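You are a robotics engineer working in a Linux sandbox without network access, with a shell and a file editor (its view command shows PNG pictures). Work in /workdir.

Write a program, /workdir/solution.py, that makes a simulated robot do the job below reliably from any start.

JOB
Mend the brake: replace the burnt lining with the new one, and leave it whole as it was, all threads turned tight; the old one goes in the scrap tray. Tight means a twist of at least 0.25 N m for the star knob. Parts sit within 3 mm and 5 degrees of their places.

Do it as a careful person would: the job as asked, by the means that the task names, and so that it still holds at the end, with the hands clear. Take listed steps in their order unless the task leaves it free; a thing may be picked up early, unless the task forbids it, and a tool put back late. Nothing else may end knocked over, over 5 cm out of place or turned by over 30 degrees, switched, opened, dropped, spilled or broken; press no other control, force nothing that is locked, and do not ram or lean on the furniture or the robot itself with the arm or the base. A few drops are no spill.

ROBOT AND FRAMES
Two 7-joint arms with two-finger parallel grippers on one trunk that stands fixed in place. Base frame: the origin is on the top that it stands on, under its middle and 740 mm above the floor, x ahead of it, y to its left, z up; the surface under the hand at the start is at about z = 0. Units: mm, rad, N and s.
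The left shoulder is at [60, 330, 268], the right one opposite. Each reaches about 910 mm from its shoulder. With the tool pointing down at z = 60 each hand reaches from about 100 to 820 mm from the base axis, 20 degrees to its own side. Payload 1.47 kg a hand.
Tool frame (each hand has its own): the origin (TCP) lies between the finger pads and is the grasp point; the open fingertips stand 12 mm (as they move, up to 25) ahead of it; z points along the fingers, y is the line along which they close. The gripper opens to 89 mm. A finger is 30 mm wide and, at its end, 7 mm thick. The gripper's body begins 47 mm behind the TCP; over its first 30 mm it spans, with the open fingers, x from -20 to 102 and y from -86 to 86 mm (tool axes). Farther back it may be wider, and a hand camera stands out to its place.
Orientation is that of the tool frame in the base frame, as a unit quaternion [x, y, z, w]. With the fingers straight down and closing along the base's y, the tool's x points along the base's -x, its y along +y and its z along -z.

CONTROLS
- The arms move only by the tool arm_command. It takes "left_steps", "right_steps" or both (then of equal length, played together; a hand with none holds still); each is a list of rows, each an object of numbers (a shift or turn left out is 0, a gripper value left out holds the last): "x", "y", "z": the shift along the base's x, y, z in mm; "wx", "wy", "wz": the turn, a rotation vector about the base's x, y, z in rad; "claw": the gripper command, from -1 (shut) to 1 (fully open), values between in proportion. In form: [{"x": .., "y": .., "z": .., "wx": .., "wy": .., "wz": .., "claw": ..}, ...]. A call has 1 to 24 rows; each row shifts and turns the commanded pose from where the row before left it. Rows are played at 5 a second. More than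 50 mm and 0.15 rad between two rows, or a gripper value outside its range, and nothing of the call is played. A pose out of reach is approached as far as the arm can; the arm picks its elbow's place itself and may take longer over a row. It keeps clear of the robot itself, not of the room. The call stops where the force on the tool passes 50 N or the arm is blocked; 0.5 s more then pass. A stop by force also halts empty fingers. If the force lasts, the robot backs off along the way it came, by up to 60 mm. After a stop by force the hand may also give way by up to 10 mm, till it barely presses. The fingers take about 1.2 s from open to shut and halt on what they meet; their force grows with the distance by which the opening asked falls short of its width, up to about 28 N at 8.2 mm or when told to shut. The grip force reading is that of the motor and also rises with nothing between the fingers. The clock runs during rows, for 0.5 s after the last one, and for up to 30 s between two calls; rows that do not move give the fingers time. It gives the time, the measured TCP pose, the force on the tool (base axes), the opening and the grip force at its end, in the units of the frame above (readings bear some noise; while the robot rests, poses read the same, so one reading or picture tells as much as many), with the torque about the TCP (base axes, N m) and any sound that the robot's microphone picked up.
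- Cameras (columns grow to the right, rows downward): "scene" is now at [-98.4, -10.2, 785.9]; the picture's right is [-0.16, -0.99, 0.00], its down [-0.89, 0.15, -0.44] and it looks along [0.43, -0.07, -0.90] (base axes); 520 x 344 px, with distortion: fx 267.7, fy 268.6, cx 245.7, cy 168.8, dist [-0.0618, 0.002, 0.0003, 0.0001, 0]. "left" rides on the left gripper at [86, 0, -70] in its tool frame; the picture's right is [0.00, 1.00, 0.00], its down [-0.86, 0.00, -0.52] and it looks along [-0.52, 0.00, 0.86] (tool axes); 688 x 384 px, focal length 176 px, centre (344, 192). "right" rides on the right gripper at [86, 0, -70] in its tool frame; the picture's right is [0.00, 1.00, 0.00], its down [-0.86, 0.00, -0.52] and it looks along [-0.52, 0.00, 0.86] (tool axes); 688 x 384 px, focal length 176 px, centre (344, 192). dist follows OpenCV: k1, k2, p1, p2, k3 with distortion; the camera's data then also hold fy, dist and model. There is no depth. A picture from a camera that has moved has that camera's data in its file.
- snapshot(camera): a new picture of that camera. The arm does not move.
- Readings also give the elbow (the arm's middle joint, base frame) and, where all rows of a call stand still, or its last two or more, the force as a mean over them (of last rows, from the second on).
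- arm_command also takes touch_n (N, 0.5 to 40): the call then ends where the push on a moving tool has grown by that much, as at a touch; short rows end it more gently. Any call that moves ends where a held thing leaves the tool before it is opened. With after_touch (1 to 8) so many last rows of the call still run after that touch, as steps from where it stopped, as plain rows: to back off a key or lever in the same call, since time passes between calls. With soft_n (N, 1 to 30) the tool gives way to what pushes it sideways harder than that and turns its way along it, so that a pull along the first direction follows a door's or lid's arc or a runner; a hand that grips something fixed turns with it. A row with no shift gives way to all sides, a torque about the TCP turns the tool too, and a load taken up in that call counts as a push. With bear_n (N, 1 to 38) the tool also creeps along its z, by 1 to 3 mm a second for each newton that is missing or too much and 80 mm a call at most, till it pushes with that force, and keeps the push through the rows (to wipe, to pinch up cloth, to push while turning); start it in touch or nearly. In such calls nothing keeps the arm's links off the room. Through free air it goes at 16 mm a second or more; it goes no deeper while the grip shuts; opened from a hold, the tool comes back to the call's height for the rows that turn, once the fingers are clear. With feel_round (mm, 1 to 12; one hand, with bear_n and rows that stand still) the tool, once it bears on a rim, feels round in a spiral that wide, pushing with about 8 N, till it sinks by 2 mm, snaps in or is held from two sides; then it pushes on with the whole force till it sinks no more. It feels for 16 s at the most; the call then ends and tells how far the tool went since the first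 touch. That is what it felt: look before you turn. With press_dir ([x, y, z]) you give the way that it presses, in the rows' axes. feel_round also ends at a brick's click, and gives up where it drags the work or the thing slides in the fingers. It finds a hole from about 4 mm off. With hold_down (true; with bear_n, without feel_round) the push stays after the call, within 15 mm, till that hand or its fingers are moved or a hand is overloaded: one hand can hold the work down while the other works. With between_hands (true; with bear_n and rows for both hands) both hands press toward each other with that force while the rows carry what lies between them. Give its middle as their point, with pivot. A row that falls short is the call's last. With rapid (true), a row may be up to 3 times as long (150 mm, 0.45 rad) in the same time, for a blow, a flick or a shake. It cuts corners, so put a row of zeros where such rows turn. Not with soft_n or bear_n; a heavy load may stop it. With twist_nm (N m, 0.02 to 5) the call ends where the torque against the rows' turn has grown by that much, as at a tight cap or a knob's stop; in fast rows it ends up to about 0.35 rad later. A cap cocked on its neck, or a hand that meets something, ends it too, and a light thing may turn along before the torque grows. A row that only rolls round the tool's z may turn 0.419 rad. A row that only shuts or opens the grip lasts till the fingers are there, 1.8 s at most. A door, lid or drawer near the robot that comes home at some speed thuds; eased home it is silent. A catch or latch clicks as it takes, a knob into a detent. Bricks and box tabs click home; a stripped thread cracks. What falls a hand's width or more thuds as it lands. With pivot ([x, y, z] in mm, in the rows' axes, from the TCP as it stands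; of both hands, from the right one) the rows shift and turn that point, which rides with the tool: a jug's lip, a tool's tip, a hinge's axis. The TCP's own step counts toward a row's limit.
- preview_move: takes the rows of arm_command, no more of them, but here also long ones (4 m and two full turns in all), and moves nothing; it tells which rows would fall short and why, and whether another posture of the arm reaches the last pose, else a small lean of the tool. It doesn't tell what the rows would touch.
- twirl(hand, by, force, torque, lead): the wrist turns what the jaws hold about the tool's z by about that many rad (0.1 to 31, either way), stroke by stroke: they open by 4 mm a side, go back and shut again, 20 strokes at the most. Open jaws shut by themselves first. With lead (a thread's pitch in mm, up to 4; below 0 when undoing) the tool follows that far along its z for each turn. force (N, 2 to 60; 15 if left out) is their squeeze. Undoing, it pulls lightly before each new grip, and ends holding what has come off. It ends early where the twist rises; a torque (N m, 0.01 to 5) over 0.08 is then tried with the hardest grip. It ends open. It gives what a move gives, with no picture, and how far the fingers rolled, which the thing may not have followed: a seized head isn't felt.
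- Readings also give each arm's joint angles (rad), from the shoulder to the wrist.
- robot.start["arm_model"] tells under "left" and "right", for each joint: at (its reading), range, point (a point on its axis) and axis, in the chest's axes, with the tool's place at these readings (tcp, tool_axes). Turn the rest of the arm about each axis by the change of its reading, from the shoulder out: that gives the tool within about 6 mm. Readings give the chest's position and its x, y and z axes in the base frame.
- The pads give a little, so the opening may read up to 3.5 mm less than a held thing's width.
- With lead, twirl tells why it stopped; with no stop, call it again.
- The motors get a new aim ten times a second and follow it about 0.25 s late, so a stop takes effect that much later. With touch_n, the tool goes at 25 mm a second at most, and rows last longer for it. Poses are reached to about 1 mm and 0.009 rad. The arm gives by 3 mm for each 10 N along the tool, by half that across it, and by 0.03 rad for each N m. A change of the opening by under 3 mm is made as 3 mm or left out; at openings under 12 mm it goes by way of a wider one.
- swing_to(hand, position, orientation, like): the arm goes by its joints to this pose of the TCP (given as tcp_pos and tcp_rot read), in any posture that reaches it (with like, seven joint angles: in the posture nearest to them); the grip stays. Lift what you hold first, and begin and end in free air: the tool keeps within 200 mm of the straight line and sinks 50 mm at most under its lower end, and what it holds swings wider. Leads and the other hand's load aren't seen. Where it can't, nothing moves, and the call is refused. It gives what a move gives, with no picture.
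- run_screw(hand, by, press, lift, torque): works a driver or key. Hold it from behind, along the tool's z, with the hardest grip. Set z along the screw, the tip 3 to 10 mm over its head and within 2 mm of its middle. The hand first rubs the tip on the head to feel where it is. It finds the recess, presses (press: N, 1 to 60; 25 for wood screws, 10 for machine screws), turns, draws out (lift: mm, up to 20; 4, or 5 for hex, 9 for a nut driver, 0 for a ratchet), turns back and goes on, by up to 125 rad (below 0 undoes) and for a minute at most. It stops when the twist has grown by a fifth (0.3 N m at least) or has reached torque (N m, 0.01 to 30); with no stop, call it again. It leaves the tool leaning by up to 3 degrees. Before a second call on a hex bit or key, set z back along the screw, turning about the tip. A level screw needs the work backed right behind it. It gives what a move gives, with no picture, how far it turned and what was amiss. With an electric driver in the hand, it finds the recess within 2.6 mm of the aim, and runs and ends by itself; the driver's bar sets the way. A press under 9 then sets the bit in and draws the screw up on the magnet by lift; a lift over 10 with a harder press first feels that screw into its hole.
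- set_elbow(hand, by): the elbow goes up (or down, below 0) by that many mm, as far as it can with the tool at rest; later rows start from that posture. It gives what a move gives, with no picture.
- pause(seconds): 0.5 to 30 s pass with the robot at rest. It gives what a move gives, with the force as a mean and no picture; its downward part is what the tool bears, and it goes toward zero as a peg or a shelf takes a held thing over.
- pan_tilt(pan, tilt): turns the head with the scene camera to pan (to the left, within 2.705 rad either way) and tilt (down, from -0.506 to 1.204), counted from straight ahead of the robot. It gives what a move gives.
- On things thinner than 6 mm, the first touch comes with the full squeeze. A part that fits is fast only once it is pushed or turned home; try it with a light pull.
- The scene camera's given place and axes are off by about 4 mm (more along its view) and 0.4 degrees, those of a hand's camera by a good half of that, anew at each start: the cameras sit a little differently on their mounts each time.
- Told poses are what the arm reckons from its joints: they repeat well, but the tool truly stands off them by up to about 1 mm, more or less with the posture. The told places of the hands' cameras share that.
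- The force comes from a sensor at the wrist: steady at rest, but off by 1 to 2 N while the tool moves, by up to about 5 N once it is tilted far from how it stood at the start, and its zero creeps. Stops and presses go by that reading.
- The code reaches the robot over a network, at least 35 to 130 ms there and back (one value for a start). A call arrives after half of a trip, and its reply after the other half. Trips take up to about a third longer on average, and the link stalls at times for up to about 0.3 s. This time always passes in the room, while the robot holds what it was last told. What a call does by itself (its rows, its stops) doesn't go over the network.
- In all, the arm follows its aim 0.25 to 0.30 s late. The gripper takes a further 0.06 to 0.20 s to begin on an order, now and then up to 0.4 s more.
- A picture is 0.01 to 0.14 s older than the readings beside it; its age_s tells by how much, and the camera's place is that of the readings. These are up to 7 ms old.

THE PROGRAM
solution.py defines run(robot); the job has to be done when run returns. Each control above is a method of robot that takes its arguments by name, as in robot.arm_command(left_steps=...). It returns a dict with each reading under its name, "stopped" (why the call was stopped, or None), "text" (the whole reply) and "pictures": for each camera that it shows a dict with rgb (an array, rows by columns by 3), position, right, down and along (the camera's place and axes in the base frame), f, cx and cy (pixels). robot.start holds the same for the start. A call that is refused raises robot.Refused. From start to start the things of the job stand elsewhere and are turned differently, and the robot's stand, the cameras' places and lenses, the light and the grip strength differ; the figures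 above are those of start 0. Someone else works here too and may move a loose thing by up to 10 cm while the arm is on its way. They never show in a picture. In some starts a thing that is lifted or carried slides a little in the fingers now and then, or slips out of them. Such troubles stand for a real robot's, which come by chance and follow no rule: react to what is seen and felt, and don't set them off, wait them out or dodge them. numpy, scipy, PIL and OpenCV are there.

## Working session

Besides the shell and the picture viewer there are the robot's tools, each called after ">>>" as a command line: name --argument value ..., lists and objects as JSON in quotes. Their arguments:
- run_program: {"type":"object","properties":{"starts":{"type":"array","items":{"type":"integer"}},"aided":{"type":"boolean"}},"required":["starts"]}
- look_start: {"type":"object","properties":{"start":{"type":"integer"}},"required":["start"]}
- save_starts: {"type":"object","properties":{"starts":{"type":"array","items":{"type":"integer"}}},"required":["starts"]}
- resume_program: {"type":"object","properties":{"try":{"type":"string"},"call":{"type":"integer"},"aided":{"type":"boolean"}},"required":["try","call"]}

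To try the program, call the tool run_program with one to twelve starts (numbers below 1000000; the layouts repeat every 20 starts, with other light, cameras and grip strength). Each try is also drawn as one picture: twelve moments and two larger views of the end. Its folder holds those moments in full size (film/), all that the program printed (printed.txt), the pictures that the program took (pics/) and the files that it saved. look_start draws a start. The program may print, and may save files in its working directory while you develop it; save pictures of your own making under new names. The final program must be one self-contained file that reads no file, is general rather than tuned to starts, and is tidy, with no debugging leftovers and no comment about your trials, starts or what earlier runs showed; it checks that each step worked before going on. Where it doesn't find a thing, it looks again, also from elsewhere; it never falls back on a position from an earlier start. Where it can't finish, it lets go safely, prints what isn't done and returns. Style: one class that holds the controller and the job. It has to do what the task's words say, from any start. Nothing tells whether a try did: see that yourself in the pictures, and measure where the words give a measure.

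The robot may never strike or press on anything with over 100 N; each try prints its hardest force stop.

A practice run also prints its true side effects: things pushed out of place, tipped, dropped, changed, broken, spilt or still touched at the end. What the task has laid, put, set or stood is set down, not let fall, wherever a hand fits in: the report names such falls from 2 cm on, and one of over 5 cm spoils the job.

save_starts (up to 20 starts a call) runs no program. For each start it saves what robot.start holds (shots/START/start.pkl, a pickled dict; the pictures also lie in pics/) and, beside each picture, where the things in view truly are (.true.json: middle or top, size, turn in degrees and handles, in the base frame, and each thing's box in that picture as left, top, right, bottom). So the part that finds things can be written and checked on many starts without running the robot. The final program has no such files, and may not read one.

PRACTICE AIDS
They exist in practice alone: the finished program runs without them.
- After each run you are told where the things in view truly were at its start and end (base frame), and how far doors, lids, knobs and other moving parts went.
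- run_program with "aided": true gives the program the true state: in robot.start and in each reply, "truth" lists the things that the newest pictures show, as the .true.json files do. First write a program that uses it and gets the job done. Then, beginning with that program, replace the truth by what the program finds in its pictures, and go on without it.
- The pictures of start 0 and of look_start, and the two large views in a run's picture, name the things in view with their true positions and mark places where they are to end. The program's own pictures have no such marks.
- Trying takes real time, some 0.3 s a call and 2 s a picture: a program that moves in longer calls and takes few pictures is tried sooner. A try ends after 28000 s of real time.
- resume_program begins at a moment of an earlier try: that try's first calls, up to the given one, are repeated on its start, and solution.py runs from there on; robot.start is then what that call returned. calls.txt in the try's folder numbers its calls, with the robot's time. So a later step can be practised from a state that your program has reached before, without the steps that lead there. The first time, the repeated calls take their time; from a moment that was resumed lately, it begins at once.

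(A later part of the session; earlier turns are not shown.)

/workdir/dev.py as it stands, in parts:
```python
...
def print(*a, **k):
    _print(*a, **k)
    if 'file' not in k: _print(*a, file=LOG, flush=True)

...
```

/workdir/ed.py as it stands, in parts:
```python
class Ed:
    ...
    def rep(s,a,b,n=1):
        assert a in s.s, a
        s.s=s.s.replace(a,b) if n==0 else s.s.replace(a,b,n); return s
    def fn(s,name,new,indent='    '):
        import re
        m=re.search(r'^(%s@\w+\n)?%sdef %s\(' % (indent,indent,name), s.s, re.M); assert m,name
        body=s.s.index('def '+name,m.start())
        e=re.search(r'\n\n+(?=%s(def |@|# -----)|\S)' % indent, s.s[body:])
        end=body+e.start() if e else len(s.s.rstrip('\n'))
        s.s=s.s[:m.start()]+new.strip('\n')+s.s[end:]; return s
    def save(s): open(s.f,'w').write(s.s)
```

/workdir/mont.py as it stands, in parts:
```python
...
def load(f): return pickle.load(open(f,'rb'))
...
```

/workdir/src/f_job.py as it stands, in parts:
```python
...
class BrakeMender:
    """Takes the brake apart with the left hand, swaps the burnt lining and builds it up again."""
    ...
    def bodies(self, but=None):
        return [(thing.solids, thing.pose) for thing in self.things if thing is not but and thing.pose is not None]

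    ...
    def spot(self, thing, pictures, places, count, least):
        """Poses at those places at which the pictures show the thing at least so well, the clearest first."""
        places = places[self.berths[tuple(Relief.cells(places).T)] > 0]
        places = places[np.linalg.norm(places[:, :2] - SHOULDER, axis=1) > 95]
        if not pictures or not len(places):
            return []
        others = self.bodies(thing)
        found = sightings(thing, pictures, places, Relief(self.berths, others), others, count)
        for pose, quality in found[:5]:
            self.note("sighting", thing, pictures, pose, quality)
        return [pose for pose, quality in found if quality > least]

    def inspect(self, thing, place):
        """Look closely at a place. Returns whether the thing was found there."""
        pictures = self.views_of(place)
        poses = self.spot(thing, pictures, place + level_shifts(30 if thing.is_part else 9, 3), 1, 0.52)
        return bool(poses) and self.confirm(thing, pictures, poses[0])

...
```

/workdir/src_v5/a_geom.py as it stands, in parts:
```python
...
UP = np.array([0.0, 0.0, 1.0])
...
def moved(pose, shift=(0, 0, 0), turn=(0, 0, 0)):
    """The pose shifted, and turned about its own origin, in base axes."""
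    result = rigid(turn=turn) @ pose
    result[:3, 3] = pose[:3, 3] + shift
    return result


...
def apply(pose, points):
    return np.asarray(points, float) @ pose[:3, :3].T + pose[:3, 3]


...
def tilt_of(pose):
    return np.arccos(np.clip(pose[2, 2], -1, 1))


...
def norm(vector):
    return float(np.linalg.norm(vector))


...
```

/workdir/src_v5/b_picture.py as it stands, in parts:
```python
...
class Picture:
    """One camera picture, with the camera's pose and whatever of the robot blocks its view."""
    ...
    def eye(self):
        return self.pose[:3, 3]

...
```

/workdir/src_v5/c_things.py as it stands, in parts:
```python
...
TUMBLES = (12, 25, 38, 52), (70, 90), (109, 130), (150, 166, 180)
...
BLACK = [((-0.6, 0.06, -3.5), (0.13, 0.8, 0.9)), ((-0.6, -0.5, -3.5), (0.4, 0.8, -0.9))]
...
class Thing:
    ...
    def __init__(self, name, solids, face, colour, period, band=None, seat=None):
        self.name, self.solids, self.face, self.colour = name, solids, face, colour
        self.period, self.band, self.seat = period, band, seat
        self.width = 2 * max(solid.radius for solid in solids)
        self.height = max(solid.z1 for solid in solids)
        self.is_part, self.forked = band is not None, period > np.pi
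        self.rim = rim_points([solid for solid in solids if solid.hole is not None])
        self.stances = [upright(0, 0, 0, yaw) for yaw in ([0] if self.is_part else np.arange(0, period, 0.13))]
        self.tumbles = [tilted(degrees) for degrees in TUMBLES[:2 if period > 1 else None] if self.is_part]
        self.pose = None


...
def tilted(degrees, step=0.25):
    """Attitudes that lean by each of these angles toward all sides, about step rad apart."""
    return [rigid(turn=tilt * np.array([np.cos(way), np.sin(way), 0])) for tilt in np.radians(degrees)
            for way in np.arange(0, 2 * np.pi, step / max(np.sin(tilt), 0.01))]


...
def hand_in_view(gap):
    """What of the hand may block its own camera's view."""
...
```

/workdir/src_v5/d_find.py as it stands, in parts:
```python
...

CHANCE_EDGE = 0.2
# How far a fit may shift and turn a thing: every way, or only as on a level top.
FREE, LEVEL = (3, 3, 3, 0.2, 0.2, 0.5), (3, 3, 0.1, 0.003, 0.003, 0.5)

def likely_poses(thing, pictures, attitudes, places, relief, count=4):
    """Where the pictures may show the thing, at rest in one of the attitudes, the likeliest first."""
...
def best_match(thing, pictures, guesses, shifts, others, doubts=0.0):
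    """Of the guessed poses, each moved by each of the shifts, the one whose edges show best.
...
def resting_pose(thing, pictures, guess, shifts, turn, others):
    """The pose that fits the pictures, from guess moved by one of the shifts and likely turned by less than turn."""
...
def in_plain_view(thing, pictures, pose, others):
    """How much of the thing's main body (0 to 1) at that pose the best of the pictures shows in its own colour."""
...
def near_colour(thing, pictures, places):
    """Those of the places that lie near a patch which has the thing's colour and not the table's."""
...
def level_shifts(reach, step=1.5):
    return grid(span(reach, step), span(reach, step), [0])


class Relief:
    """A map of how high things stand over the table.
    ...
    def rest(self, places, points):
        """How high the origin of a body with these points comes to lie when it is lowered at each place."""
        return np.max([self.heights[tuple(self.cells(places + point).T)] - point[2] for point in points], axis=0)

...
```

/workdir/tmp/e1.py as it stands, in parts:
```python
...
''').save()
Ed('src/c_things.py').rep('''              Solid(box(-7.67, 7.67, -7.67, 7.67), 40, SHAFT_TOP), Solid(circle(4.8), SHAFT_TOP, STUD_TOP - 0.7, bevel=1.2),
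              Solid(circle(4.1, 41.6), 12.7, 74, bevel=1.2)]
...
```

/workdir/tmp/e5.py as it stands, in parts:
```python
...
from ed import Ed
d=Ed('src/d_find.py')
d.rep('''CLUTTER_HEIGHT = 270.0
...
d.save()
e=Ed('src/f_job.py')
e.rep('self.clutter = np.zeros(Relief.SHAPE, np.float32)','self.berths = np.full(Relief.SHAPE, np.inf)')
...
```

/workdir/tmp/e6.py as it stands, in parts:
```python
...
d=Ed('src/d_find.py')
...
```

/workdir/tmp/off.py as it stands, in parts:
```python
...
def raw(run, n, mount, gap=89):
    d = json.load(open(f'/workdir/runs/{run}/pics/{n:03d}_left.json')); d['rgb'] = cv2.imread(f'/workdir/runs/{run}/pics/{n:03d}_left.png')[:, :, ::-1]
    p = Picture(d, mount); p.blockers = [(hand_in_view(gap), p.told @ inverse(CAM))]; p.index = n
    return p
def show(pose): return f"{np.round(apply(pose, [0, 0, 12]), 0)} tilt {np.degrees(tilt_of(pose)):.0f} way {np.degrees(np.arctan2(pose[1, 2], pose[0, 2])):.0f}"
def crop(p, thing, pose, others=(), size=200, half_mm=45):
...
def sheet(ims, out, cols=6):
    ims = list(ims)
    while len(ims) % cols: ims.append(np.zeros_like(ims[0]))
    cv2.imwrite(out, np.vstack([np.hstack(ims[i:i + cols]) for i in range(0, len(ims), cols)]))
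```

View /workdir/tmp/o.png

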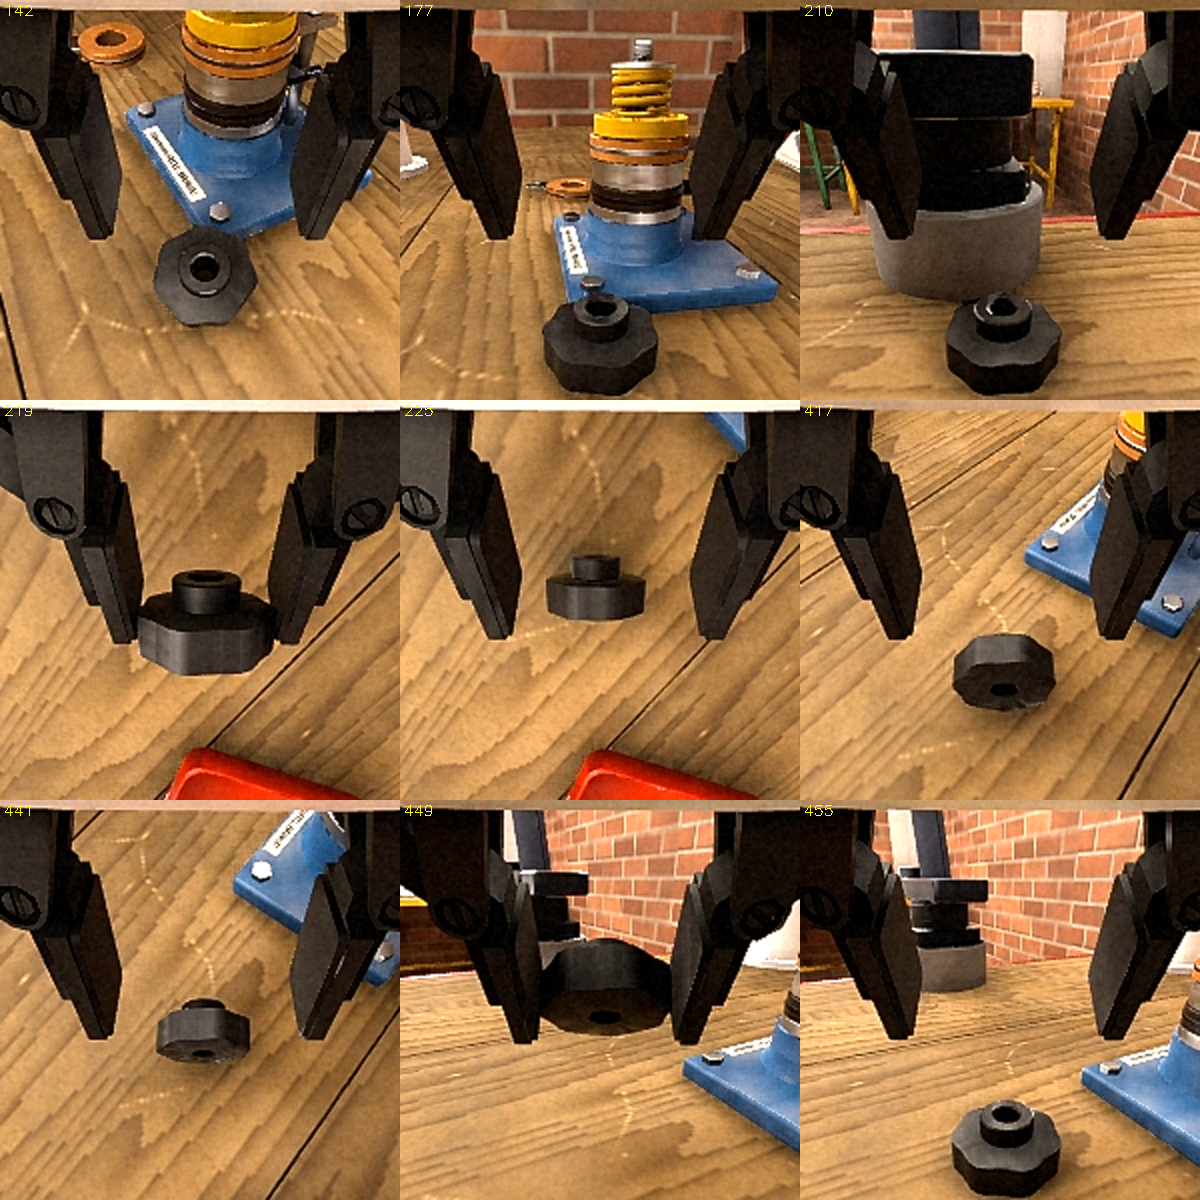

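```bash
cd /workdir && cat > tmp/collect.py <<'E'
exec(open('/workdir/tmp/off.py').read())
import os, collections
cases = []
for run in sorted(glob.glob('/workdir/runs/0*')):
    files = sorted(glob.glob(run + '/p[0-9]*.pkl'))
    if not files or int(run.split('/')[-1][:3]) < 20: continue
    prev = None
    for f in files:
        try: d = pickle.load(open(f, 'rb'))
        except Exception: continue
        if 'poses' not in d or d.get('truth') is None: prev = None; continue
        top = abs(d['tool'][2, 3] - 178) < 4 and d['tool'][2, 2] < -0.99 and not d['held']
        if top and prev is not None and norm(prev[1]['tool'][:2, 3] - d['tool'][:2, 3]) < 6 and d['poses'].get('brake') is not None:
            for t in d['truth']:
                if t['name'] in ('star knob', 'spring plate', 'brake disc', 'lining', 'burnt lining') and t.get('tilt', 0) > 8 and 'centre' in t:
                    c = np.array(t['centre'])
                    if norm(c[:2] - d['tool'][:2, 3]) < 90 and norm(c[:2] - d['poses']['brake'][:2, 3]) > 25:
                        cases.append((prev[0], f, t))
        prev = (f, d) if top else None
pickle.dump(cases, open('/workdir/tmp/tumbled.pkl', 'wb'))
print(len(cases), collections.Counter((t['name'], int(round(t['tilt'] / 20) * 20)) for _, _, t in cases))
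E
python3 tmp/collect.py; nproc
```

```text
82 Counter({('star knob', 180): 27, ('star knob', 80): 24, ('spring plate', 100): 14, ('star knob', 160): 6, ('star knob', 40): 5, ('spring plate', 180): 4, ('burnt lining', 140): 2})
2
```

```bash
cd /workdir && cat > tmp/tumble_eval.py <<'E'
exec(open('/workdir/tmp/off.py').read())
cases = pickle.load(open('/workdir/tmp/tumbled.pkl', 'rb'))
st201 = pickle.load(open('/workdir/runs/068_start201/p014.pkl', 'rb'))
for ns in (229, 234), (352, 355), (363, 366), (410, 413), (428, 431), (434, 438):
    cases.append((ns[0], ns[1], dict(name='star knob', centre=[313, -93, 22], tilt=90)))
class R: start = dict(left_tcp_pos=[0, 0, 0], left_tcp_rot=[0, 1, 0, 0])
rng = np.random.default_rng(int(sys.argv[1]) if len(sys.argv) > 1 else 0)
part = int(sys.argv[2]) if len(sys.argv) > 2 else None
good, out, times, ims = 0, [], [], []
for k, (fa, fb, t) in enumerate(cases):
    jitter = rng.uniform(-6, 6, 2)
    if part is not None and k % 2 != part: continue
    d = BrakeMender(R)
    d.stack[0].name, d.stack[0].colour = 'burnt lining', BLACK
    if isinstance(fa, int):
        poses = st201['poses']; pics = [raw('067_start201', n, st201['mount']) for n in (fa, fb)]; label = f'201/{fa}'
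    else:
        ds = [pickle.load(open(f, 'rb')) for f in (fa, fb)]; poses = ds[1]['poses']; label = fa[14:-4]
        pics = [Picture(x['pic'], x['mount'], [(hand_in_view(x['gap']), x['tool'])]) for x in ds]
        for p in pics: p.index = k
    for x in d.things: x.pose = poses.get(x.name, poses.get('lower lining'))
    thing = [x for x in d.things if x.name.endswith(t['name'])][0]; thing.pose = None
    t0 = time.process_time()
    d.views_of = lambda place: pics
    log = []
    d.note = lambda what, th, p, pose, q: log.append((what, pose, q))
    ok = d.inspect(thing, np.r_[np.array(t['centre'][:2]) + jitter, 0])
    times.append(time.process_time() - t0)
    what, pose, q = log[-1] if ok else log[0] if log else ('none', np.eye(4), 0)
    err = abs(np.degrees(tilt_of(pose)) - t['tilt'])
    right = ok and err < 10 and q > 0.62
    good += right; out.append(q)
    if not right:
        print(k, label, t['name'], t['centre'], t['tilt'], '->', ok, show(pose), round(q, 2))
        ims += [crop(p, thing, pose, d.bodies(thing)) for p in pics]
print('right', good, 'of', len(out), 'q pct', np.percentile(out, [5, 25, 50, 75]), 'time', np.mean(times), max(times))
if ims: sheet(ims[:36], f'/workdir/tmp/o{part or 0}.png')
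E
export OMP_NUM_THREADS=1 OPENBLAS_NUM_THREADS=1; (python3 tmp/tumble_eval.py 0 0 > tmp/t0.txt & python3 tmp/tumble_eval.py 0 1 > tmp/t1.txt; wait); cat tmp/t0.txt tmp/t1.txt
```

```text
12 031_start46/p028 star knob [252.0, 123.0, 23.0] 90 -> True [249. 122.  18.] tilt 58 way -105 0.55
20 032_start41/p023 star knob [224.0, 20.0, 17.0] 168 -> True [223.  17.  13.] tilt 13 way 6 0.66
30 032_start49/p035 star knob [379.0, -21.0, 23.0] 90 -> True [388. -24.  23.] tilt 92 way 157 0.62
34 032_start49/p039 star knob [379.0, -21.0, 23.0] 90 -> True [389. -19.  22.] tilt 89 way 154 0.55
56 035_start72/p080 burnt lining [255.0, -130.0, 17.0] 144 -> True [ 245. -125.   24.] tilt 36 way 67 0.72
80 045_start83/p020 star knob [294.0, 221.0, 23.0] 90 -> True [294. 222.  24.] tilt 110 way -129 0.53
82 201/229 star knob [313, -93, 22] 90 -> True [315. -95.  21.] tilt 70 way -43 0.58
right 37 of 44 q pct [0.56 0.74 0.85 0.88] time 2.742304215022728 3.57934346399999
19 032_start41/p021 star knob [224.0, 20.0, 17.0] 168 -> True [225.  18.  12.] tilt 0 way 143 0.6
31 032_start49/p036 star knob [379.0, -21.0, 23.0] 90 -> True [387. -24.  22.] tilt 91 way 157 0.54
55 035_start72/p075 burnt lining [255.0, -130.0, 17.0] 144 -> True [ 246. -125.   24.] tilt 36 way 66 0.71
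57 036_start77/p023 spring plate [384.0, -34.0, 20.0] 109 -> True [383. -32.  21.] tilt 107 way -58 0.6
71 044_start83/p057 star knob [324.0, 223.0, 23.0] 90 -> True [322. 221.  17.] tilt 57 way -77 0.56
79 045_start83/p016 star knob [294.0, 221.0, 23.0] 90 -> True [293. 222.  22.] tilt 90 way -122 0.55
83 201/352 star knob [313, -93, 22] 90 -> True [313. -92.  24.] tilt 107 way -46 0.65
right 37 of 44 q pct [0.56 0.78 0.87 0.92] time 2.7375708855681826 3.528371246000006
```

```bash
cd /workdir && python3 - <<'E'
from ed import Ed
e = Ed('src/d_find.py')
e.fn('sightings', '''def rated_pose(thing, pictures, guess, others):
    """The pose that fits the pictures near a guess, and how plainly (0 to 1) they show the thing there."""
    pose, quality = resting_pose(thing, pictures, guess, level_shifts(3), np.pi, others)
    perched = apply(pose, thing.rim)[:, 2].min() > 20
    return pose, quality * min(1, in_plain_view(thing, pictures, pose, others) / 0.7) * (0.8 if perched else 1)


def sightings(thing, pictures, places, relief, others, count):
    """Poses at which the pictures seem to show the thing, each with how well, the clearest first.

    Only where it is not clearly seen standing is it looked for in other attitudes.
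    """
    def rated(attitudes, spots):
        return [rated_pose(thing, pictures, guess, others)
                for guess in likely_poses(thing, pictures, attitudes, spots, relief, count)]

    found = rated(thing.stances, places)
    if not any(quality > CLEAR for _, quality in found):
        places = near_colour(thing, pictures, places)
        found += [sighting for attitudes in thing.tumbles if len(places) for sighting in rated(attitudes, places)]
    return sorted(found, key=lambda sighting: -sighting[1])


def toppled_poses(part, pictures, guess, relief, others):
    """For each angle at which a part may lean, the pose at rest near the guess that fits best, and how well."""
    def resting(attitude):
        place = (apply(guess, middle) - apply(attitude, middle)) * [1, 1, 0]
        return moved(attitude, place + relief.rest(place[None], apply(attitude, part.rim)) * UP)

    middle = part.height / 2 * UP
    guesses = [best_match(part, pictures, [resting(attitude) for attitude in tilted([degrees], 0.2)],
                          level_shifts(9), others) for degrees in part.leans]
    return [rated_pose(part, pictures, guess, others) for guess in guesses]
''')
e.rep('CHANCE_EDGE = 0.2\n', 'CHANCE_EDGE = 0.2\nCLEAR = 0.72\n')
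e.save()
e = Ed('src/c_things.py')
e.rep('''        self.tumbles = [tilted(degrees) for degrees in TUMBLES[:2 if period > 1 else None] if self.is_part]
''', '''        tumbles = TUMBLES[:2 if period > 1 else None] if self.is_part else ()
        self.leans, self.tumbles = sum(tumbles, ()), [tilted(degrees) for degrees in tumbles]
''').save()
e = Ed('src/f_job.py')
e.rep('''        """Poses at those places at which the pictures show the thing at least so well, the clearest first."""''',
      '''        """Poses at those places at which the pictures show the thing at least so well, the clearest first."""''')
e.rep('''        others = self.bodies(thing)
        found = sightings(thing, pictures, places, Relief(self.berths, others), others, count)
''', '''        others = self.bodies(thing)
        relief = Relief(self.berths, others)
        found = sightings(thing, pictures, places, relief, others, count)
        if count == 1 and found and (found[0][1] < CLEAR or tilt_of(found[0][0]) > 0.1):
            found = sorted(found + toppled_poses(thing, pictures, found[0][0], relief, others), key=lambda s: -s[1])
''').save()
E
export OMP_NUM_THREADS=1 OPENBLAS_NUM_THREADS=1; (python3 tmp/tumble_eval.py 0 0 > tmp/t0.txt 2>&1 & python3 tmp/tumble_eval.py 0 1 > tmp/t1.txt 2>&1; wait); cat tmp/t0.txt tmp/t1.txt
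```

```text
12 031_start46/p028 star knob [252.0, 123.0, 23.0] 90 -> True [249. 122.  18.] tilt 58 way -105 0.55
20 032_start41/p023 star knob [224.0, 20.0, 17.0] 168 -> True [223.  17.  13.] tilt 13 way 6 0.66
30 032_start49/p035 star knob [379.0, -21.0, 23.0] 90 -> True [388. -24.  23.] tilt 92 way 157 0.62
34 032_start49/p039 star knob [379.0, -21.0, 23.0] 90 -> True [389. -19.  22.] tilt 89 way 154 0.55
56 035_start72/p080 burnt lining [255.0, -130.0, 17.0] 144 -> True [ 245. -125.   24.] tilt 36 way 67 0.72
80 045_start83/p020 star knob [294.0, 221.0, 23.0] 90 -> True [294. 222.  24.] tilt 110 way -129 0.53
82 201/229 star knob [313, -93, 22] 90 -> True [315. -95.  21.] tilt 70 way -43 0.58
right 37 of 44 q pct [0.56 0.74 0.85 0.88] time 2.7425724539999994 3.744090259999993
19 032_start41/p021 star knob [224.0, 20.0, 17.0] 168 -> True [225.  18.  12.] tilt 0 way 143 0.6
31 032_start49/p036 star knob [379.0, -21.0, 23.0] 90 -> True [387. -24.  22.] tilt 91 way 157 0.54
55 035_start72/p075 burnt lining [255.0, -130.0, 17.0] 144 -> True [ 246. -125.   24.] tilt 36 way 66 0.71
57 036_start77/p023 spring plate [384.0, -34.0, 20.0] 109 -> True [383. -32.  21.] tilt 107 way -58 0.6
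71 044_start83/p057 star knob [324.0, 223.0, 23.0] 90 -> True [322. 221.  17.] tilt 57 way -77 0.56
79 045_start83/p016 star knob [294.0, 221.0, 23.0] 90 -> True [293. 222.  22.] tilt 90 way -122 0.55
83 201/352 star knob [313, -93, 22] 90 -> True [313. -92.  24.] tilt 107 way -46 0.65
right 37 of 44 q pct [0.56 0.78 0.87 0.92] time 2.7128262199090902 3.6757977789999927Traceback (most recent call last):
  File "<stdin>", line 3, in <module>
  File "/workdir/ed.py", line 8, in fn
    m=re.search(r'^(%s@\w+\n)?%sdef %s\(' % (indent,indent,name), s.s, re.M); assert m,name
                                                                                     ^
AssertionError: sightings
```

```bash
cd /workdir && cat ed.py && diff -r src src_v5; grep -n "CLEAR\|toppled_poses\|leans" src/*.py | head
```

```text
class Ed:
    def __init__(s,f): s.f=f; s.s=open(f).read()
    def rep(s,a,b,n=1):
        assert a in s.s, a
        s.s=s.s.replace(a,b) if n==0 else s.s.replace(a,b,n); return s
    def fn(s,name,new,indent='    '):
        import re
        m=re.search(r'^(%s@\w+\n)?%sdef %s\(' % (indent,indent,name), s.s, re.M); assert m,name
        body=s.s.index('def '+name,m.start())
        e=re.search(r'\n\n+(?=%s(def |@|# -----)|\S)' % indent, s.s[body:])
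        end=body+e.start() if e else len(s.s.rstrip('\n'))
        s.s=s.s[:m.start()]+new.strip('\n')+s.s[end:]; return s
    def save(s): open(s.f,'w').write(s.s)
diff -r src/f_job.py src_v5/f_job.py
11c11
< FIRM_TWIST, LEAST_TWIST = 0.55, 0.4
---
> FIRM_TWIST, LEAST_TWIST = 0.42, 0.33
120,121c120
<                 part.pose = None
<                 self.open_jaws()
---
>                 self.held = part.pose = None
701c700
<         while len(twists) < 34 and sorted(twists)[-2] < FIRM_TWIST:
---
>         while len(twists) < 30 and sorted(twists)[-2] < FIRM_TWIST:
src/f_job.py:557:        for tilt in {pitch - np.clip(pitch, *leans) for leans in LEANS}:
```

```bash
cd /workdir && ls && wc -l src/*.py final_067.py && cp final_067.py solution.py && cat final.py && cat ed.py
```

```text
G.json
Ga.json
Gb.json
Gc.json
Gd.json
ba0.py
build.sh
dev.py
dev2.py
dev3.py
ed.py
final.py
final_037.py
final_047.py
final_055.py
final_067.py
geo1.py
geo2.py
geo3.py
lib_explore.py
mont.py
pics
resume.py
runs
shots
show.sh
solution.py
src
src_v1
src_v2
src_v3
src_v4
src_v5
start0
tmp
v.npy
va.npy
vb.npy
vc.npy
vd.npy
vislib.py
   236 src/a_geom.py
   157 src/b_picture.py
   135 src/c_things.py
   214 src/d_find.py
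   831 src/f_job.py
  1555 final_067.py
  3128 total
import re, glob, ast
s = ''.join(open(f).read() for f in sorted(glob.glob('/workdir/src/[a-z]_*.py')))
s = s.replace('''        for pose, quality in found[:5]:
            self.note("sighting", thing, pictures, pose, quality)
''', '')
s = s.replace('''    def note(self, *things):
        pass

''', '')
s = re.sub(r'^ *self\.note\(.*\n', '', s, flags=re.M)
s = s.replace('    fitted.size = values[6]\n', '')
s = s.replace('base, quality = fitted(self.brake', 'base, _ = fitted(self.brake')
s = s.replace('doubt, pose, quality = max(fits', '_, pose, quality = max(fits')
assert 'note' not in s
ast.parse(s)
open('/workdir/solution.py', 'w').write(s)
print(len(s.splitlines()), 'lines')
for i, l in enumerate(s.splitlines(), 1):
    if len(l) > 120: print(i, len(l), l.strip()[:60])
class Ed:
    def __init__(s,f): s.f=f; s.s=open(f).read()
    def rep(s,a,b,n=1):
        assert a in s.s, a
        s.s=s.s.replace(a,b) if n==0 else s.s.replace(a,b,n); return s
    def fn(s,name,new,indent='    '):
        import re
        m=re.search(r'^(%s@\w+\n)?%sdef %s\(' % (indent,indent,name), s.s, re.M); assert m,name
        body=s.s.index('def '+name,m.start())
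        e=re.search(r'\n\n+(?=%s(def |@|# -----)|\S)' % indent, s.s[body:])
        end=body+e.start() if e else len(s.s.rstrip('\n'))
        s.s=s.s[:m.start()]+new.strip('\n')+s.s[end:]; return s
    def save(s): open(s.f,'w').write(s.s)
```

```bash
cd /workdir && cat src/c_things.py src/d_find.py
```

```text
# ---------------------------------------------------------------- the things of the job

STUD_TOP = 117.0
SHAFT_TOP = 70.8
PLATE_MIDDLE = 8.1
PITCH = 1.5
FORK_WIDTH, FORK_MIDDLE = 20.0, 41.0

# The angles, in degrees, at which a fallen part may lean on the stud and on the table.
COCKS = 7, 14, 22, 31
TUMBLES = (12, 25, 38, 52), (70, 90), (109, 130), (150, 166, 180)

# Colours as ranges of Picture.tints, each with its lower and upper bounds.
ORANGE = [((0.02, -1.6, -2.2), (0.8, 0.1, 0.8))]
YELLOW = [((-0.3, -4.0, -2.0), (0.25, -0.08, 0.9)), ((-0.3, -4.0, 0.35), (-0.04, 0.2, 1.2))]
STEEL = [((-0.6, 0.05, -1.2), (0.12, 0.8, 1.3))]
BLACK = [((-0.6, 0.06, -3.5), (0.13, 0.8, 0.9)), ((-0.6, -0.5, -3.5), (0.4, 0.8, -0.9))]
BLUE = [((-1.5, 0.2, -1.5), (-0.1, 2.0, 0.9))]
RED = [((0.14, -2.0, -2.5), (3.0, 0.6, 0.8))]
WOOD = [((-0.13, -0.4, -1.0), (0.2, 0.22, 0.35)), ((-0.04, -0.4, 0.35), (0.2, 0.22, 0.7))]


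class Thing:
    """A thing's shape and colour, and its pose once it has been seen.

    face: points on its top that show its colour. period: the turn about z after which it looks
    the same. band: the heights between which the fingers take it. seat: its height on the brake.
    """

    def __init__(self, name, solids, face, colour, period, band=None, seat=None):
        self.name, self.solids, self.face, self.colour = name, solids, face, colour
        self.period, self.band, self.seat = period, band, seat
        self.width = 2 * max(solid.radius for solid in solids)
        self.height = max(solid.z1 for solid in solids)
        self.is_part, self.forked = band is not None, period > np.pi
        self.rim = rim_points([solid for solid in solids if solid.hole is not None])
        self.stances = [upright(0, 0, 0, yaw) for yaw in ([0] if self.is_part else np.arange(0, period, 0.13))]
        self.tumbles = [tilted(degrees) for degrees in TUMBLES[:2 if period > 1 else None] if self.is_part]
        self.pose = None


def rim_points(solids):
    """Some points on the upper and lower rims of the solids; the origin if there are none."""
    return np.concatenate([np.c_[thinned([solid.outline], 13)[0], np.full(13, z)]
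                           for solid in solids for z in (solid.z0, solid.z1)] or [np.zeros((1, 3))])


def tilted(degrees, step=0.25):
    """Attitudes that lean by each of these angles toward all sides, about step rad apart."""
    return [rigid(turn=tilt * np.array([np.cos(way), np.sin(way), 0])) for tilt in np.radians(degrees)
            for way in np.arange(0, 2 * np.pi, step / max(np.sin(tilt), 0.01))]


def ring(radius, z):
    return np.c_[circle(radius, count=20), np.full(20, z)]


def brake_base():
    bolts = [Solid(circle(5.55, x, y, count=6), 12.7, 15.3, bevel=0.3) for x in (-33, 48.4) for y in (-48.35, 48.35)]
    solids = [Solid(box(-42.3, 58.5, -58.55, 58.55), 0, 12.7, bevel=1.5), *bolts,
              Solid(circle(28), 12.7, 36, weight=0), Solid(circle(24.9), 36, 40, bevel=0.8),
              Solid(box(-7.67, 7.67, -7.67, 7.67), 40, SHAFT_TOP),
              Solid(circle(4.8), SHAFT_TOP, STUD_TOP - 0.7, bevel=1.2), Solid(circle(4.1, 41.6), 12.7, 74, bevel=1.2)]
    face = grid((-25, -5, 15, 35), (-52, -40, 40, 52), [12.7])
    return Thing("brake", solids, face, BLUE, 2 * np.pi)


def lining(name, seat):
    fork = [box(24, 36.95, -10, 10), box(36.95, 49.2, 4.67, 10), box(36.95, 49.2, -10, -4.67)]
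    solids = [Solid(circle(26), 0, 11, circle(12.5), 1.35, 0.8), *(Solid(piece, 4.1, 6.9, bevel=0.3) for piece in fork)]
    return Thing(name, solids, ring(19, 11), ORANGE, 2 * np.pi, (0, 11), seat)


def brake_disc():
    solids = [Solid(circle(25), 0, 13, box(-8.2, 8.2, -8.2, 8.2), 0.95)]
    return Thing("brake disc", solids, ring(18, 13), STEEL, np.pi / 2, (0, 13), 51)


def spring_plate():
    solids = [Solid(circle(24), 0, 8, circle(6.35), 0.55), Solid(circle(13), 8, 28.6, circle(6.35), weight=0),
              Solid(circle(15.3), 28.6, 32, circle(6.35))]
    return Thing("spring plate", solids, ring(20, 8), YELLOW, 0, (0, 8), 75)


def star_knob():
    solids = [Solid(circle(22.75, lobes=7, depth=1.87, count=84), 10, 24, circle(5.6), 0.3, 0.2, dark=True),
              Solid(circle(11), 0, 10, circle(5.6), 0.8, 0.2, dark=True)]
    return Thing("star knob", solids, ring(14, 24), BLACK, 2 * np.pi / 7, (9, 24), 107)


def scrap_tray():
    def rounded(radius):
        corners = circle(radius, count=24)
        return corners + 54 * np.sign(corners + 1e-6 * corners[:, ::-1] * [-1, 1])

    solids = [Solid(rounded(11), 0, 25, rounded(8), 1.0), Solid(rounded(8), 0, 4, weight=0)]
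    return Thing("scrap tray", solids, grid(span(52, 26), span(52, 26), [12]), RED, np.pi / 2)


# ---------------------------------------------------------------- the hand

FULL_GAP = 89.0


def fingertip(gap):
    """How far the fingertips stand ahead of the TCP."""
    return np.interp(gap, [0, 16, 28, 38, 46, 52, 56, 64, 75, 89],
                     [24.4, 25.5, 25.3, 24.6, 23.8, 22.7, 22, 20.3, 17.5, 12.4])


def hand_in_view(gap):
    """What of the hand may block its own camera's view."""
    solids, tip = [Solid(box(-20, 35, -50, 50), -110, -46)], fingertip(gap)
    for side in (-1, 1):
        solids += [Solid(box(-17, 17, *sorted([side * (gap / 2 + 0.3), side * (gap / 2 + 15)])), -47, tip + 2),
                   Solid(box(-19, 19, *sorted([side * (gap / 2 + 10), side * 90])), -60, tip - 30)]
    return solids


def hand_points(width, gap):
    """Points on the hand as it shuts from gap on a thing of that width."""
    def block(*ranges):
        return grid(*(np.linspace(low, high, 1 + int(np.ceil((high - low) / 10))) for low, high in ranges))

    tip, side = fingertip(width), gap / 2
    half = np.concatenate([block((-15, 15), (width / 2 + 1, side + 8), (tip, tip)),
                           block((-15, 15), (side, side + 13), (-20, tip - 10)),
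                           *(block((-9, 9), (side + 15 + out, side + 15 + out), (-14 - 1.2 * out, -14 - 1.2 * out))
                             for out in range(0, 33, 8)),
                           block((-21, 21), (0, 54), (-44, -44)), block((68, 103), (0, 16), (-50, -50)),
                           block((105, 105), (0, 16), (-100, -60)), block((-60, -60), (0, 22), (-130, -75)),
                           block((-50, -50), (0, 40), (-260, -140)), block((50, 50), (0, 40), (-260, -140))])
    return np.concatenate([half, half * [1, -1, 1]])


# ---------------------------------------------------------------- finding things

CHANCE_EDGE = 0.2
# How far a fit may shift and turn a thing: every way, or only as on a level top.
FREE, LEVEL = (3, 3, 3, 0.2, 0.2, 0.5), (3, 3, 0.1, 0.003, 0.003, 0.5)


def likely_poses(thing, pictures, attitudes, places, relief, count=4):
    """Where the pictures may show the thing, at rest in one of the attitudes, the likeliest first."""
    shares = np.array([picture.sees(places + 10 * UP) / np.linalg.norm(places - picture.eye, axis=1) ** 2
                       for picture in pictures])
    shares /= shares.sum(0) + 1 / 700 ** 2
    best, poses = np.zeros(len(places)), np.zeros((len(places), 4, 4))
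    for attitude in attitudes:
        rests = places + relief.rest(places, apply(attitude, thing.rim))[:, None] * UP
        merit = sum(share * np.mean([picture.coloured(thing.colour, rests + point)
                                     for point in apply(attitude, thing.face[::2])], axis=0)
                    for picture, share in zip(pictures, shares))
        tried = np.flatnonzero(merit > 0.35)
        outline = [apply(attitude, each) for each in thinned(visible_edges(thing.solids, attitude, 1e5 * UP)[:2], 70)]
        edges = sum(share[tried] * picture.edge_scores(*outline, rests[tried]).mean(1)
                    for picture, share in zip(pictures, shares))
        scores = np.minimum(merit[tried], 0.7) * edges
        better = tried[scores > best[tried]]
        best[tried] = np.maximum(best[tried], scores)
        poses[better] = attitude
        poses[better, :3, 3] = rests[better]
    found = []
    while len(found) < count and best.max() > 0.06:
        found.append(poses[best.argmax()])
        best[np.linalg.norm(places - places[best.argmax()], axis=1) < 0.6 * thing.width] = 0
    return found


def edge_support(solids, picture, pose, shifts, others, count=150):
    """How well the picture shows a body's edges, with the body moved by each of the shifts.

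    An edge that shows counts for it, one that is missing against it, and a hidden one not at all.
    """
    edges = visible_edges(solids, pose, picture.eye, [*picture.blockers, *others])
    points, tangents, weights = thinned(edges, count)
    shown = picture.edge_scores(apply(pose, points), tangents @ pose[:3, :3].T, shifts) - CHANCE_EDGE
    return shown @ weights * len(edges[0]) / max(len(points), 1)


def best_match(thing, pictures, guesses, shifts, others, doubts=0.0):
    """Of the guessed poses, each moved by each of the shifts, the one whose edges show best.

    doubts: how much counts against each guess from the outset.
    """
    scores = np.array([sum(edge_support(thing.solids, picture, guess, shifts, others) for picture in pictures)
                       for guess in guesses]) - np.reshape(doubts, (-1, 1))
    guess, shift = np.unravel_index(scores.argmax(), scores.shape)
    return moved(guesses[guess], shifts[shift])


def rough_calibration(bodies, pictures):
    """The level shift of the bodies, and that of the camera on its seat, at which their edges show best."""
    shifts, offsets, steps = level_shifts(7.5), grid(*3 * [span(7.5, 1.5)]), span(15, 1.5)
    scores = 0
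    for picture in pictures:
        support = sum(edge_support(solids, picture, pose, grid(*3 * [steps]), bodies[:i] + bodies[i + 1:], 60)
                      for i, (solids, pose) in enumerate(bodies))
        places = np.moveaxis(shifts[:, None] - offsets @ picture.pose[:3, :3].T - steps[0], 2, 0) / 1.5
        scores = scores + ndimage.map_coordinates(support.reshape(3 * [len(steps)]), places, order=1, mode="nearest")
    shift, offset = np.unravel_index(scores.argmax(), scores.shape)
    return shifts[shift], offsets[offset]


def headings(thing, pose, reach=np.pi, step=0.1):
    """The pose turned about its own z, by up to reach either way."""
    return [pose @ upright(0, 0, 0, turn) for turn in span(min(reach, thing.period / 2), step)]


def farther(pose, eye, share):
    """The pose moved away from the eye, so that a body there looks smaller by that share."""
    return moved(pose, share * (apply(pose, 8 * UP) - eye))


def fitted(thing, pictures, guess, slack, others, axes=np.eye(3)):
    """The pose near guess that fits the pictures, and how well (0 to 1) edges and colour agree with it.

    slack: how far it is expected to lie from guess, along and about the given axes. Light and blur
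    change how large a thing looks, so its size is left a little free.
    """
    def pose_at(values):
        return moved(guess, axes @ values[:3], axes @ values[3:6])

    def layout(values):
        return [(picture.pose, farther(pose_at(values), picture.eye, values[6])) for picture in pictures]

    values, share = fit_edges([(picture, thing.solids, others) for picture in pictures], layout,
                              (*slack, 0.006 * thing.is_part + 1e-5), (2, 1.5, 1, 0.8, 0.8))
    pose = pose_at(values)
    fitted.size = values[6]
    face = apply(pose, thing.face)
    coloured = np.concatenate([picture.coloured(thing.colour, face[picture.sees(face, [(thing.solids, pose), *others])])
                               for picture in pictures])
    return pose, share * min(1.0, (coloured.sum() + 1) / (0.5 * len(coloured) + 1))


def resting_pose(thing, pictures, guess, shifts, turn, others):
    """The pose that fits the pictures, from guess moved by one of the shifts and likely turned by less than turn."""
    guesses = headings(thing, guess)
    doubts = [6.0 * (norm(difference(pose, guess)[1]) > turn + 0.01) for pose in guesses]
    guess = best_match(thing, pictures, guesses, shifts, others, doubts)
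    guess = best_match(thing, pictures, headings(thing, guess, 0.12, 0.03), level_shifts(1, 0.5), others)
    tell_lean = np.sin(tilt_of(guess)) > 0.05 and len(pictures) > 1
    return fitted(thing, pictures, guess, FREE if tell_lean else LEVEL, others)


def in_plain_view(thing, pictures, pose, others):
    """How much of the thing's main body (0 to 1) at that pose the best of the pictures shows in its own colour."""
    core = apply(pose, rim_points(thing.solids[:1]) * [0.8, 0.8, 1])
    shares = []
    for picture in pictures:
        own = hidden_by([([solid for solid in thing.solids[1:] if solid.weight], pose)], core, picture.eye)
        shown = picture.sees(core, others) & picture.coloured(thing.colour, core)
        shares.append((shown & ~own).sum() / max((~own).sum(), 8))
    return max(shares)


def near_colour(thing, pictures, places):
    """Those of the places that lie near a patch which has the thing's colour and not the table's."""
    patch = level_shifts(3, 3) + 12 * UP
    marked = np.any([np.all([picture.coloured(thing.colour, places + spot) & ~picture.coloured(WOOD, places + spot)
                             for spot in patch[::2]], axis=0) & picture.sees(places + 12 * UP)
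                     for picture in pictures], axis=0)
    return places[cKDTree(places[marked]).query(places, distance_upper_bound=28)[0] < 28]


def sightings(thing, pictures, places, relief, others, count):
    """Poses at which the pictures seem to show the thing, each with how well, the clearest first.

    Only where it is not clearly seen standing is it looked for in other attitudes.
    """
    def rated(attitudes, spots):
        for guess in likely_poses(thing, pictures, attitudes, spots, relief, count):
            pose, quality = resting_pose(thing, pictures, guess, level_shifts(3), np.pi, others)
            perched = apply(pose, thing.rim)[:, 2].min() > 20
            yield pose, quality * min(1, in_plain_view(thing, pictures, pose, others) / 0.7) * (0.8 if perched else 1)

    found = list(rated(thing.stances, places))
    if not any(quality > 0.72 for _, quality in found):
        places = near_colour(thing, pictures, places)
        found += [sighting for attitudes in thing.tumbles if len(places) for sighting in rated(attitudes, places)]
    return sorted(found, key=lambda sighting: -sighting[1])


def caught_pose(part, pictures, seat, others):
    """The pose at which the pictures best show a part on the stud, where it may have caught askew above its seat."""
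    def rated(height, attitudes):
        guesses = [raised(seat, height) @ attitude for attitude in attitudes]
        guess = best_match(part, pictures, guesses, grid(span(8, 2), span(8, 2), span(9, 1.5)), others)
        guess, _ = resting_pose(part, pictures, guess, level_shifts(1, 0.5), np.pi, others)
        pose, quality = fitted(part, pictures, guess, FREE, others)
        return pose, quality * min(1, in_plain_view(part, pictures, pose, others) / 0.7)

    return max((rated(height, attitudes) for height in np.arange(9, STUD_TOP + 9 - part.seat, 18)
                for attitudes in ([np.eye(4)], tilted(COCKS, 0.15))), key=lambda fit: fit[1])[0]


def level_shifts(reach, step=1.5):
    return grid(span(reach, step), span(reach, step), [0])


class Relief:
    """A map of how high things stand over the table.

    berths: how far each cell lies outside the clutter (all that is no part of the job), which is taken
    to rise steeply from a little within its edge. bodies: the things of the job.
    """

    CELL, CORNER, SHAPE = 2.0, np.array([-100.0, -600.0]), (450, 650)
    MARGINS = 2, 4, 6, 10, 14, 20
    CLUTTER_HEIGHT = 270.0

    def __init__(self, berths, bodies):
        heights = np.clip(-2.8 * (berths + 6), 0, self.CLUTTER_HEIGHT).astype(np.float32)
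        for solids, pose in bodies:
            for solid in solids:
                rims = [apply(pose, np.c_[np.tile(rim, (2, 1)), np.repeat([solid.z0, solid.z1], len(rim))])
                        for rim in (solid.outline, solid.hole) if rim is not None]
                hulls = [cv2.convexHull(self.cells(rim)[:, ::-1].astype(np.int32)) for rim in rims]
                layer = cv2.fillPoly(np.zeros_like(heights), hulls, float(rims[0][:, 2].max()))
                heights = np.maximum(heights, layer)
        self.berths, self.heights = berths, heights
        self.widened = [cv2.dilate(heights, cv2.getStructuringElement(cv2.MORPH_ELLIPSE, (margin + 1, margin + 1)))
                        for margin in self.MARGINS]

    @classmethod
    def cells(cls, points):
        return np.clip(np.rint((points[..., :2] - cls.CORNER) / cls.CELL), 0, np.array(cls.SHAPE) - 1).astype(int)

    @classmethod
    def places(cls):
        return grid(*(low + cls.CELL * np.arange(count) for low, count in zip(cls.CORNER, cls.SHAPE)), [0])

    def rest(self, places, points):
        """How high the origin of a body with these points comes to lie when it is lowered at each place."""
        return np.max([self.heights[tuple(self.cells(places + point).T)] - point[2] for point in points], axis=0)

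    def berth(self, points):
        """How far those of the points that are not above the clutter keep outside it."""
        low = points[points[:, 2] < self.CLUTTER_HEIGHT]
        return self.berths[tuple(self.cells(low).T)].min(initial=np.inf)

    def room(self, points):
        """By how many mm points that come down from above pass all things; 0 where they meet one."""
        cells = tuple(self.cells(points).T)
        return max((margin for margin, heights in zip(self.MARGINS, self.widened)
                    if (points[:, 2] > heights[cells] + 1).all()), default=0)
```

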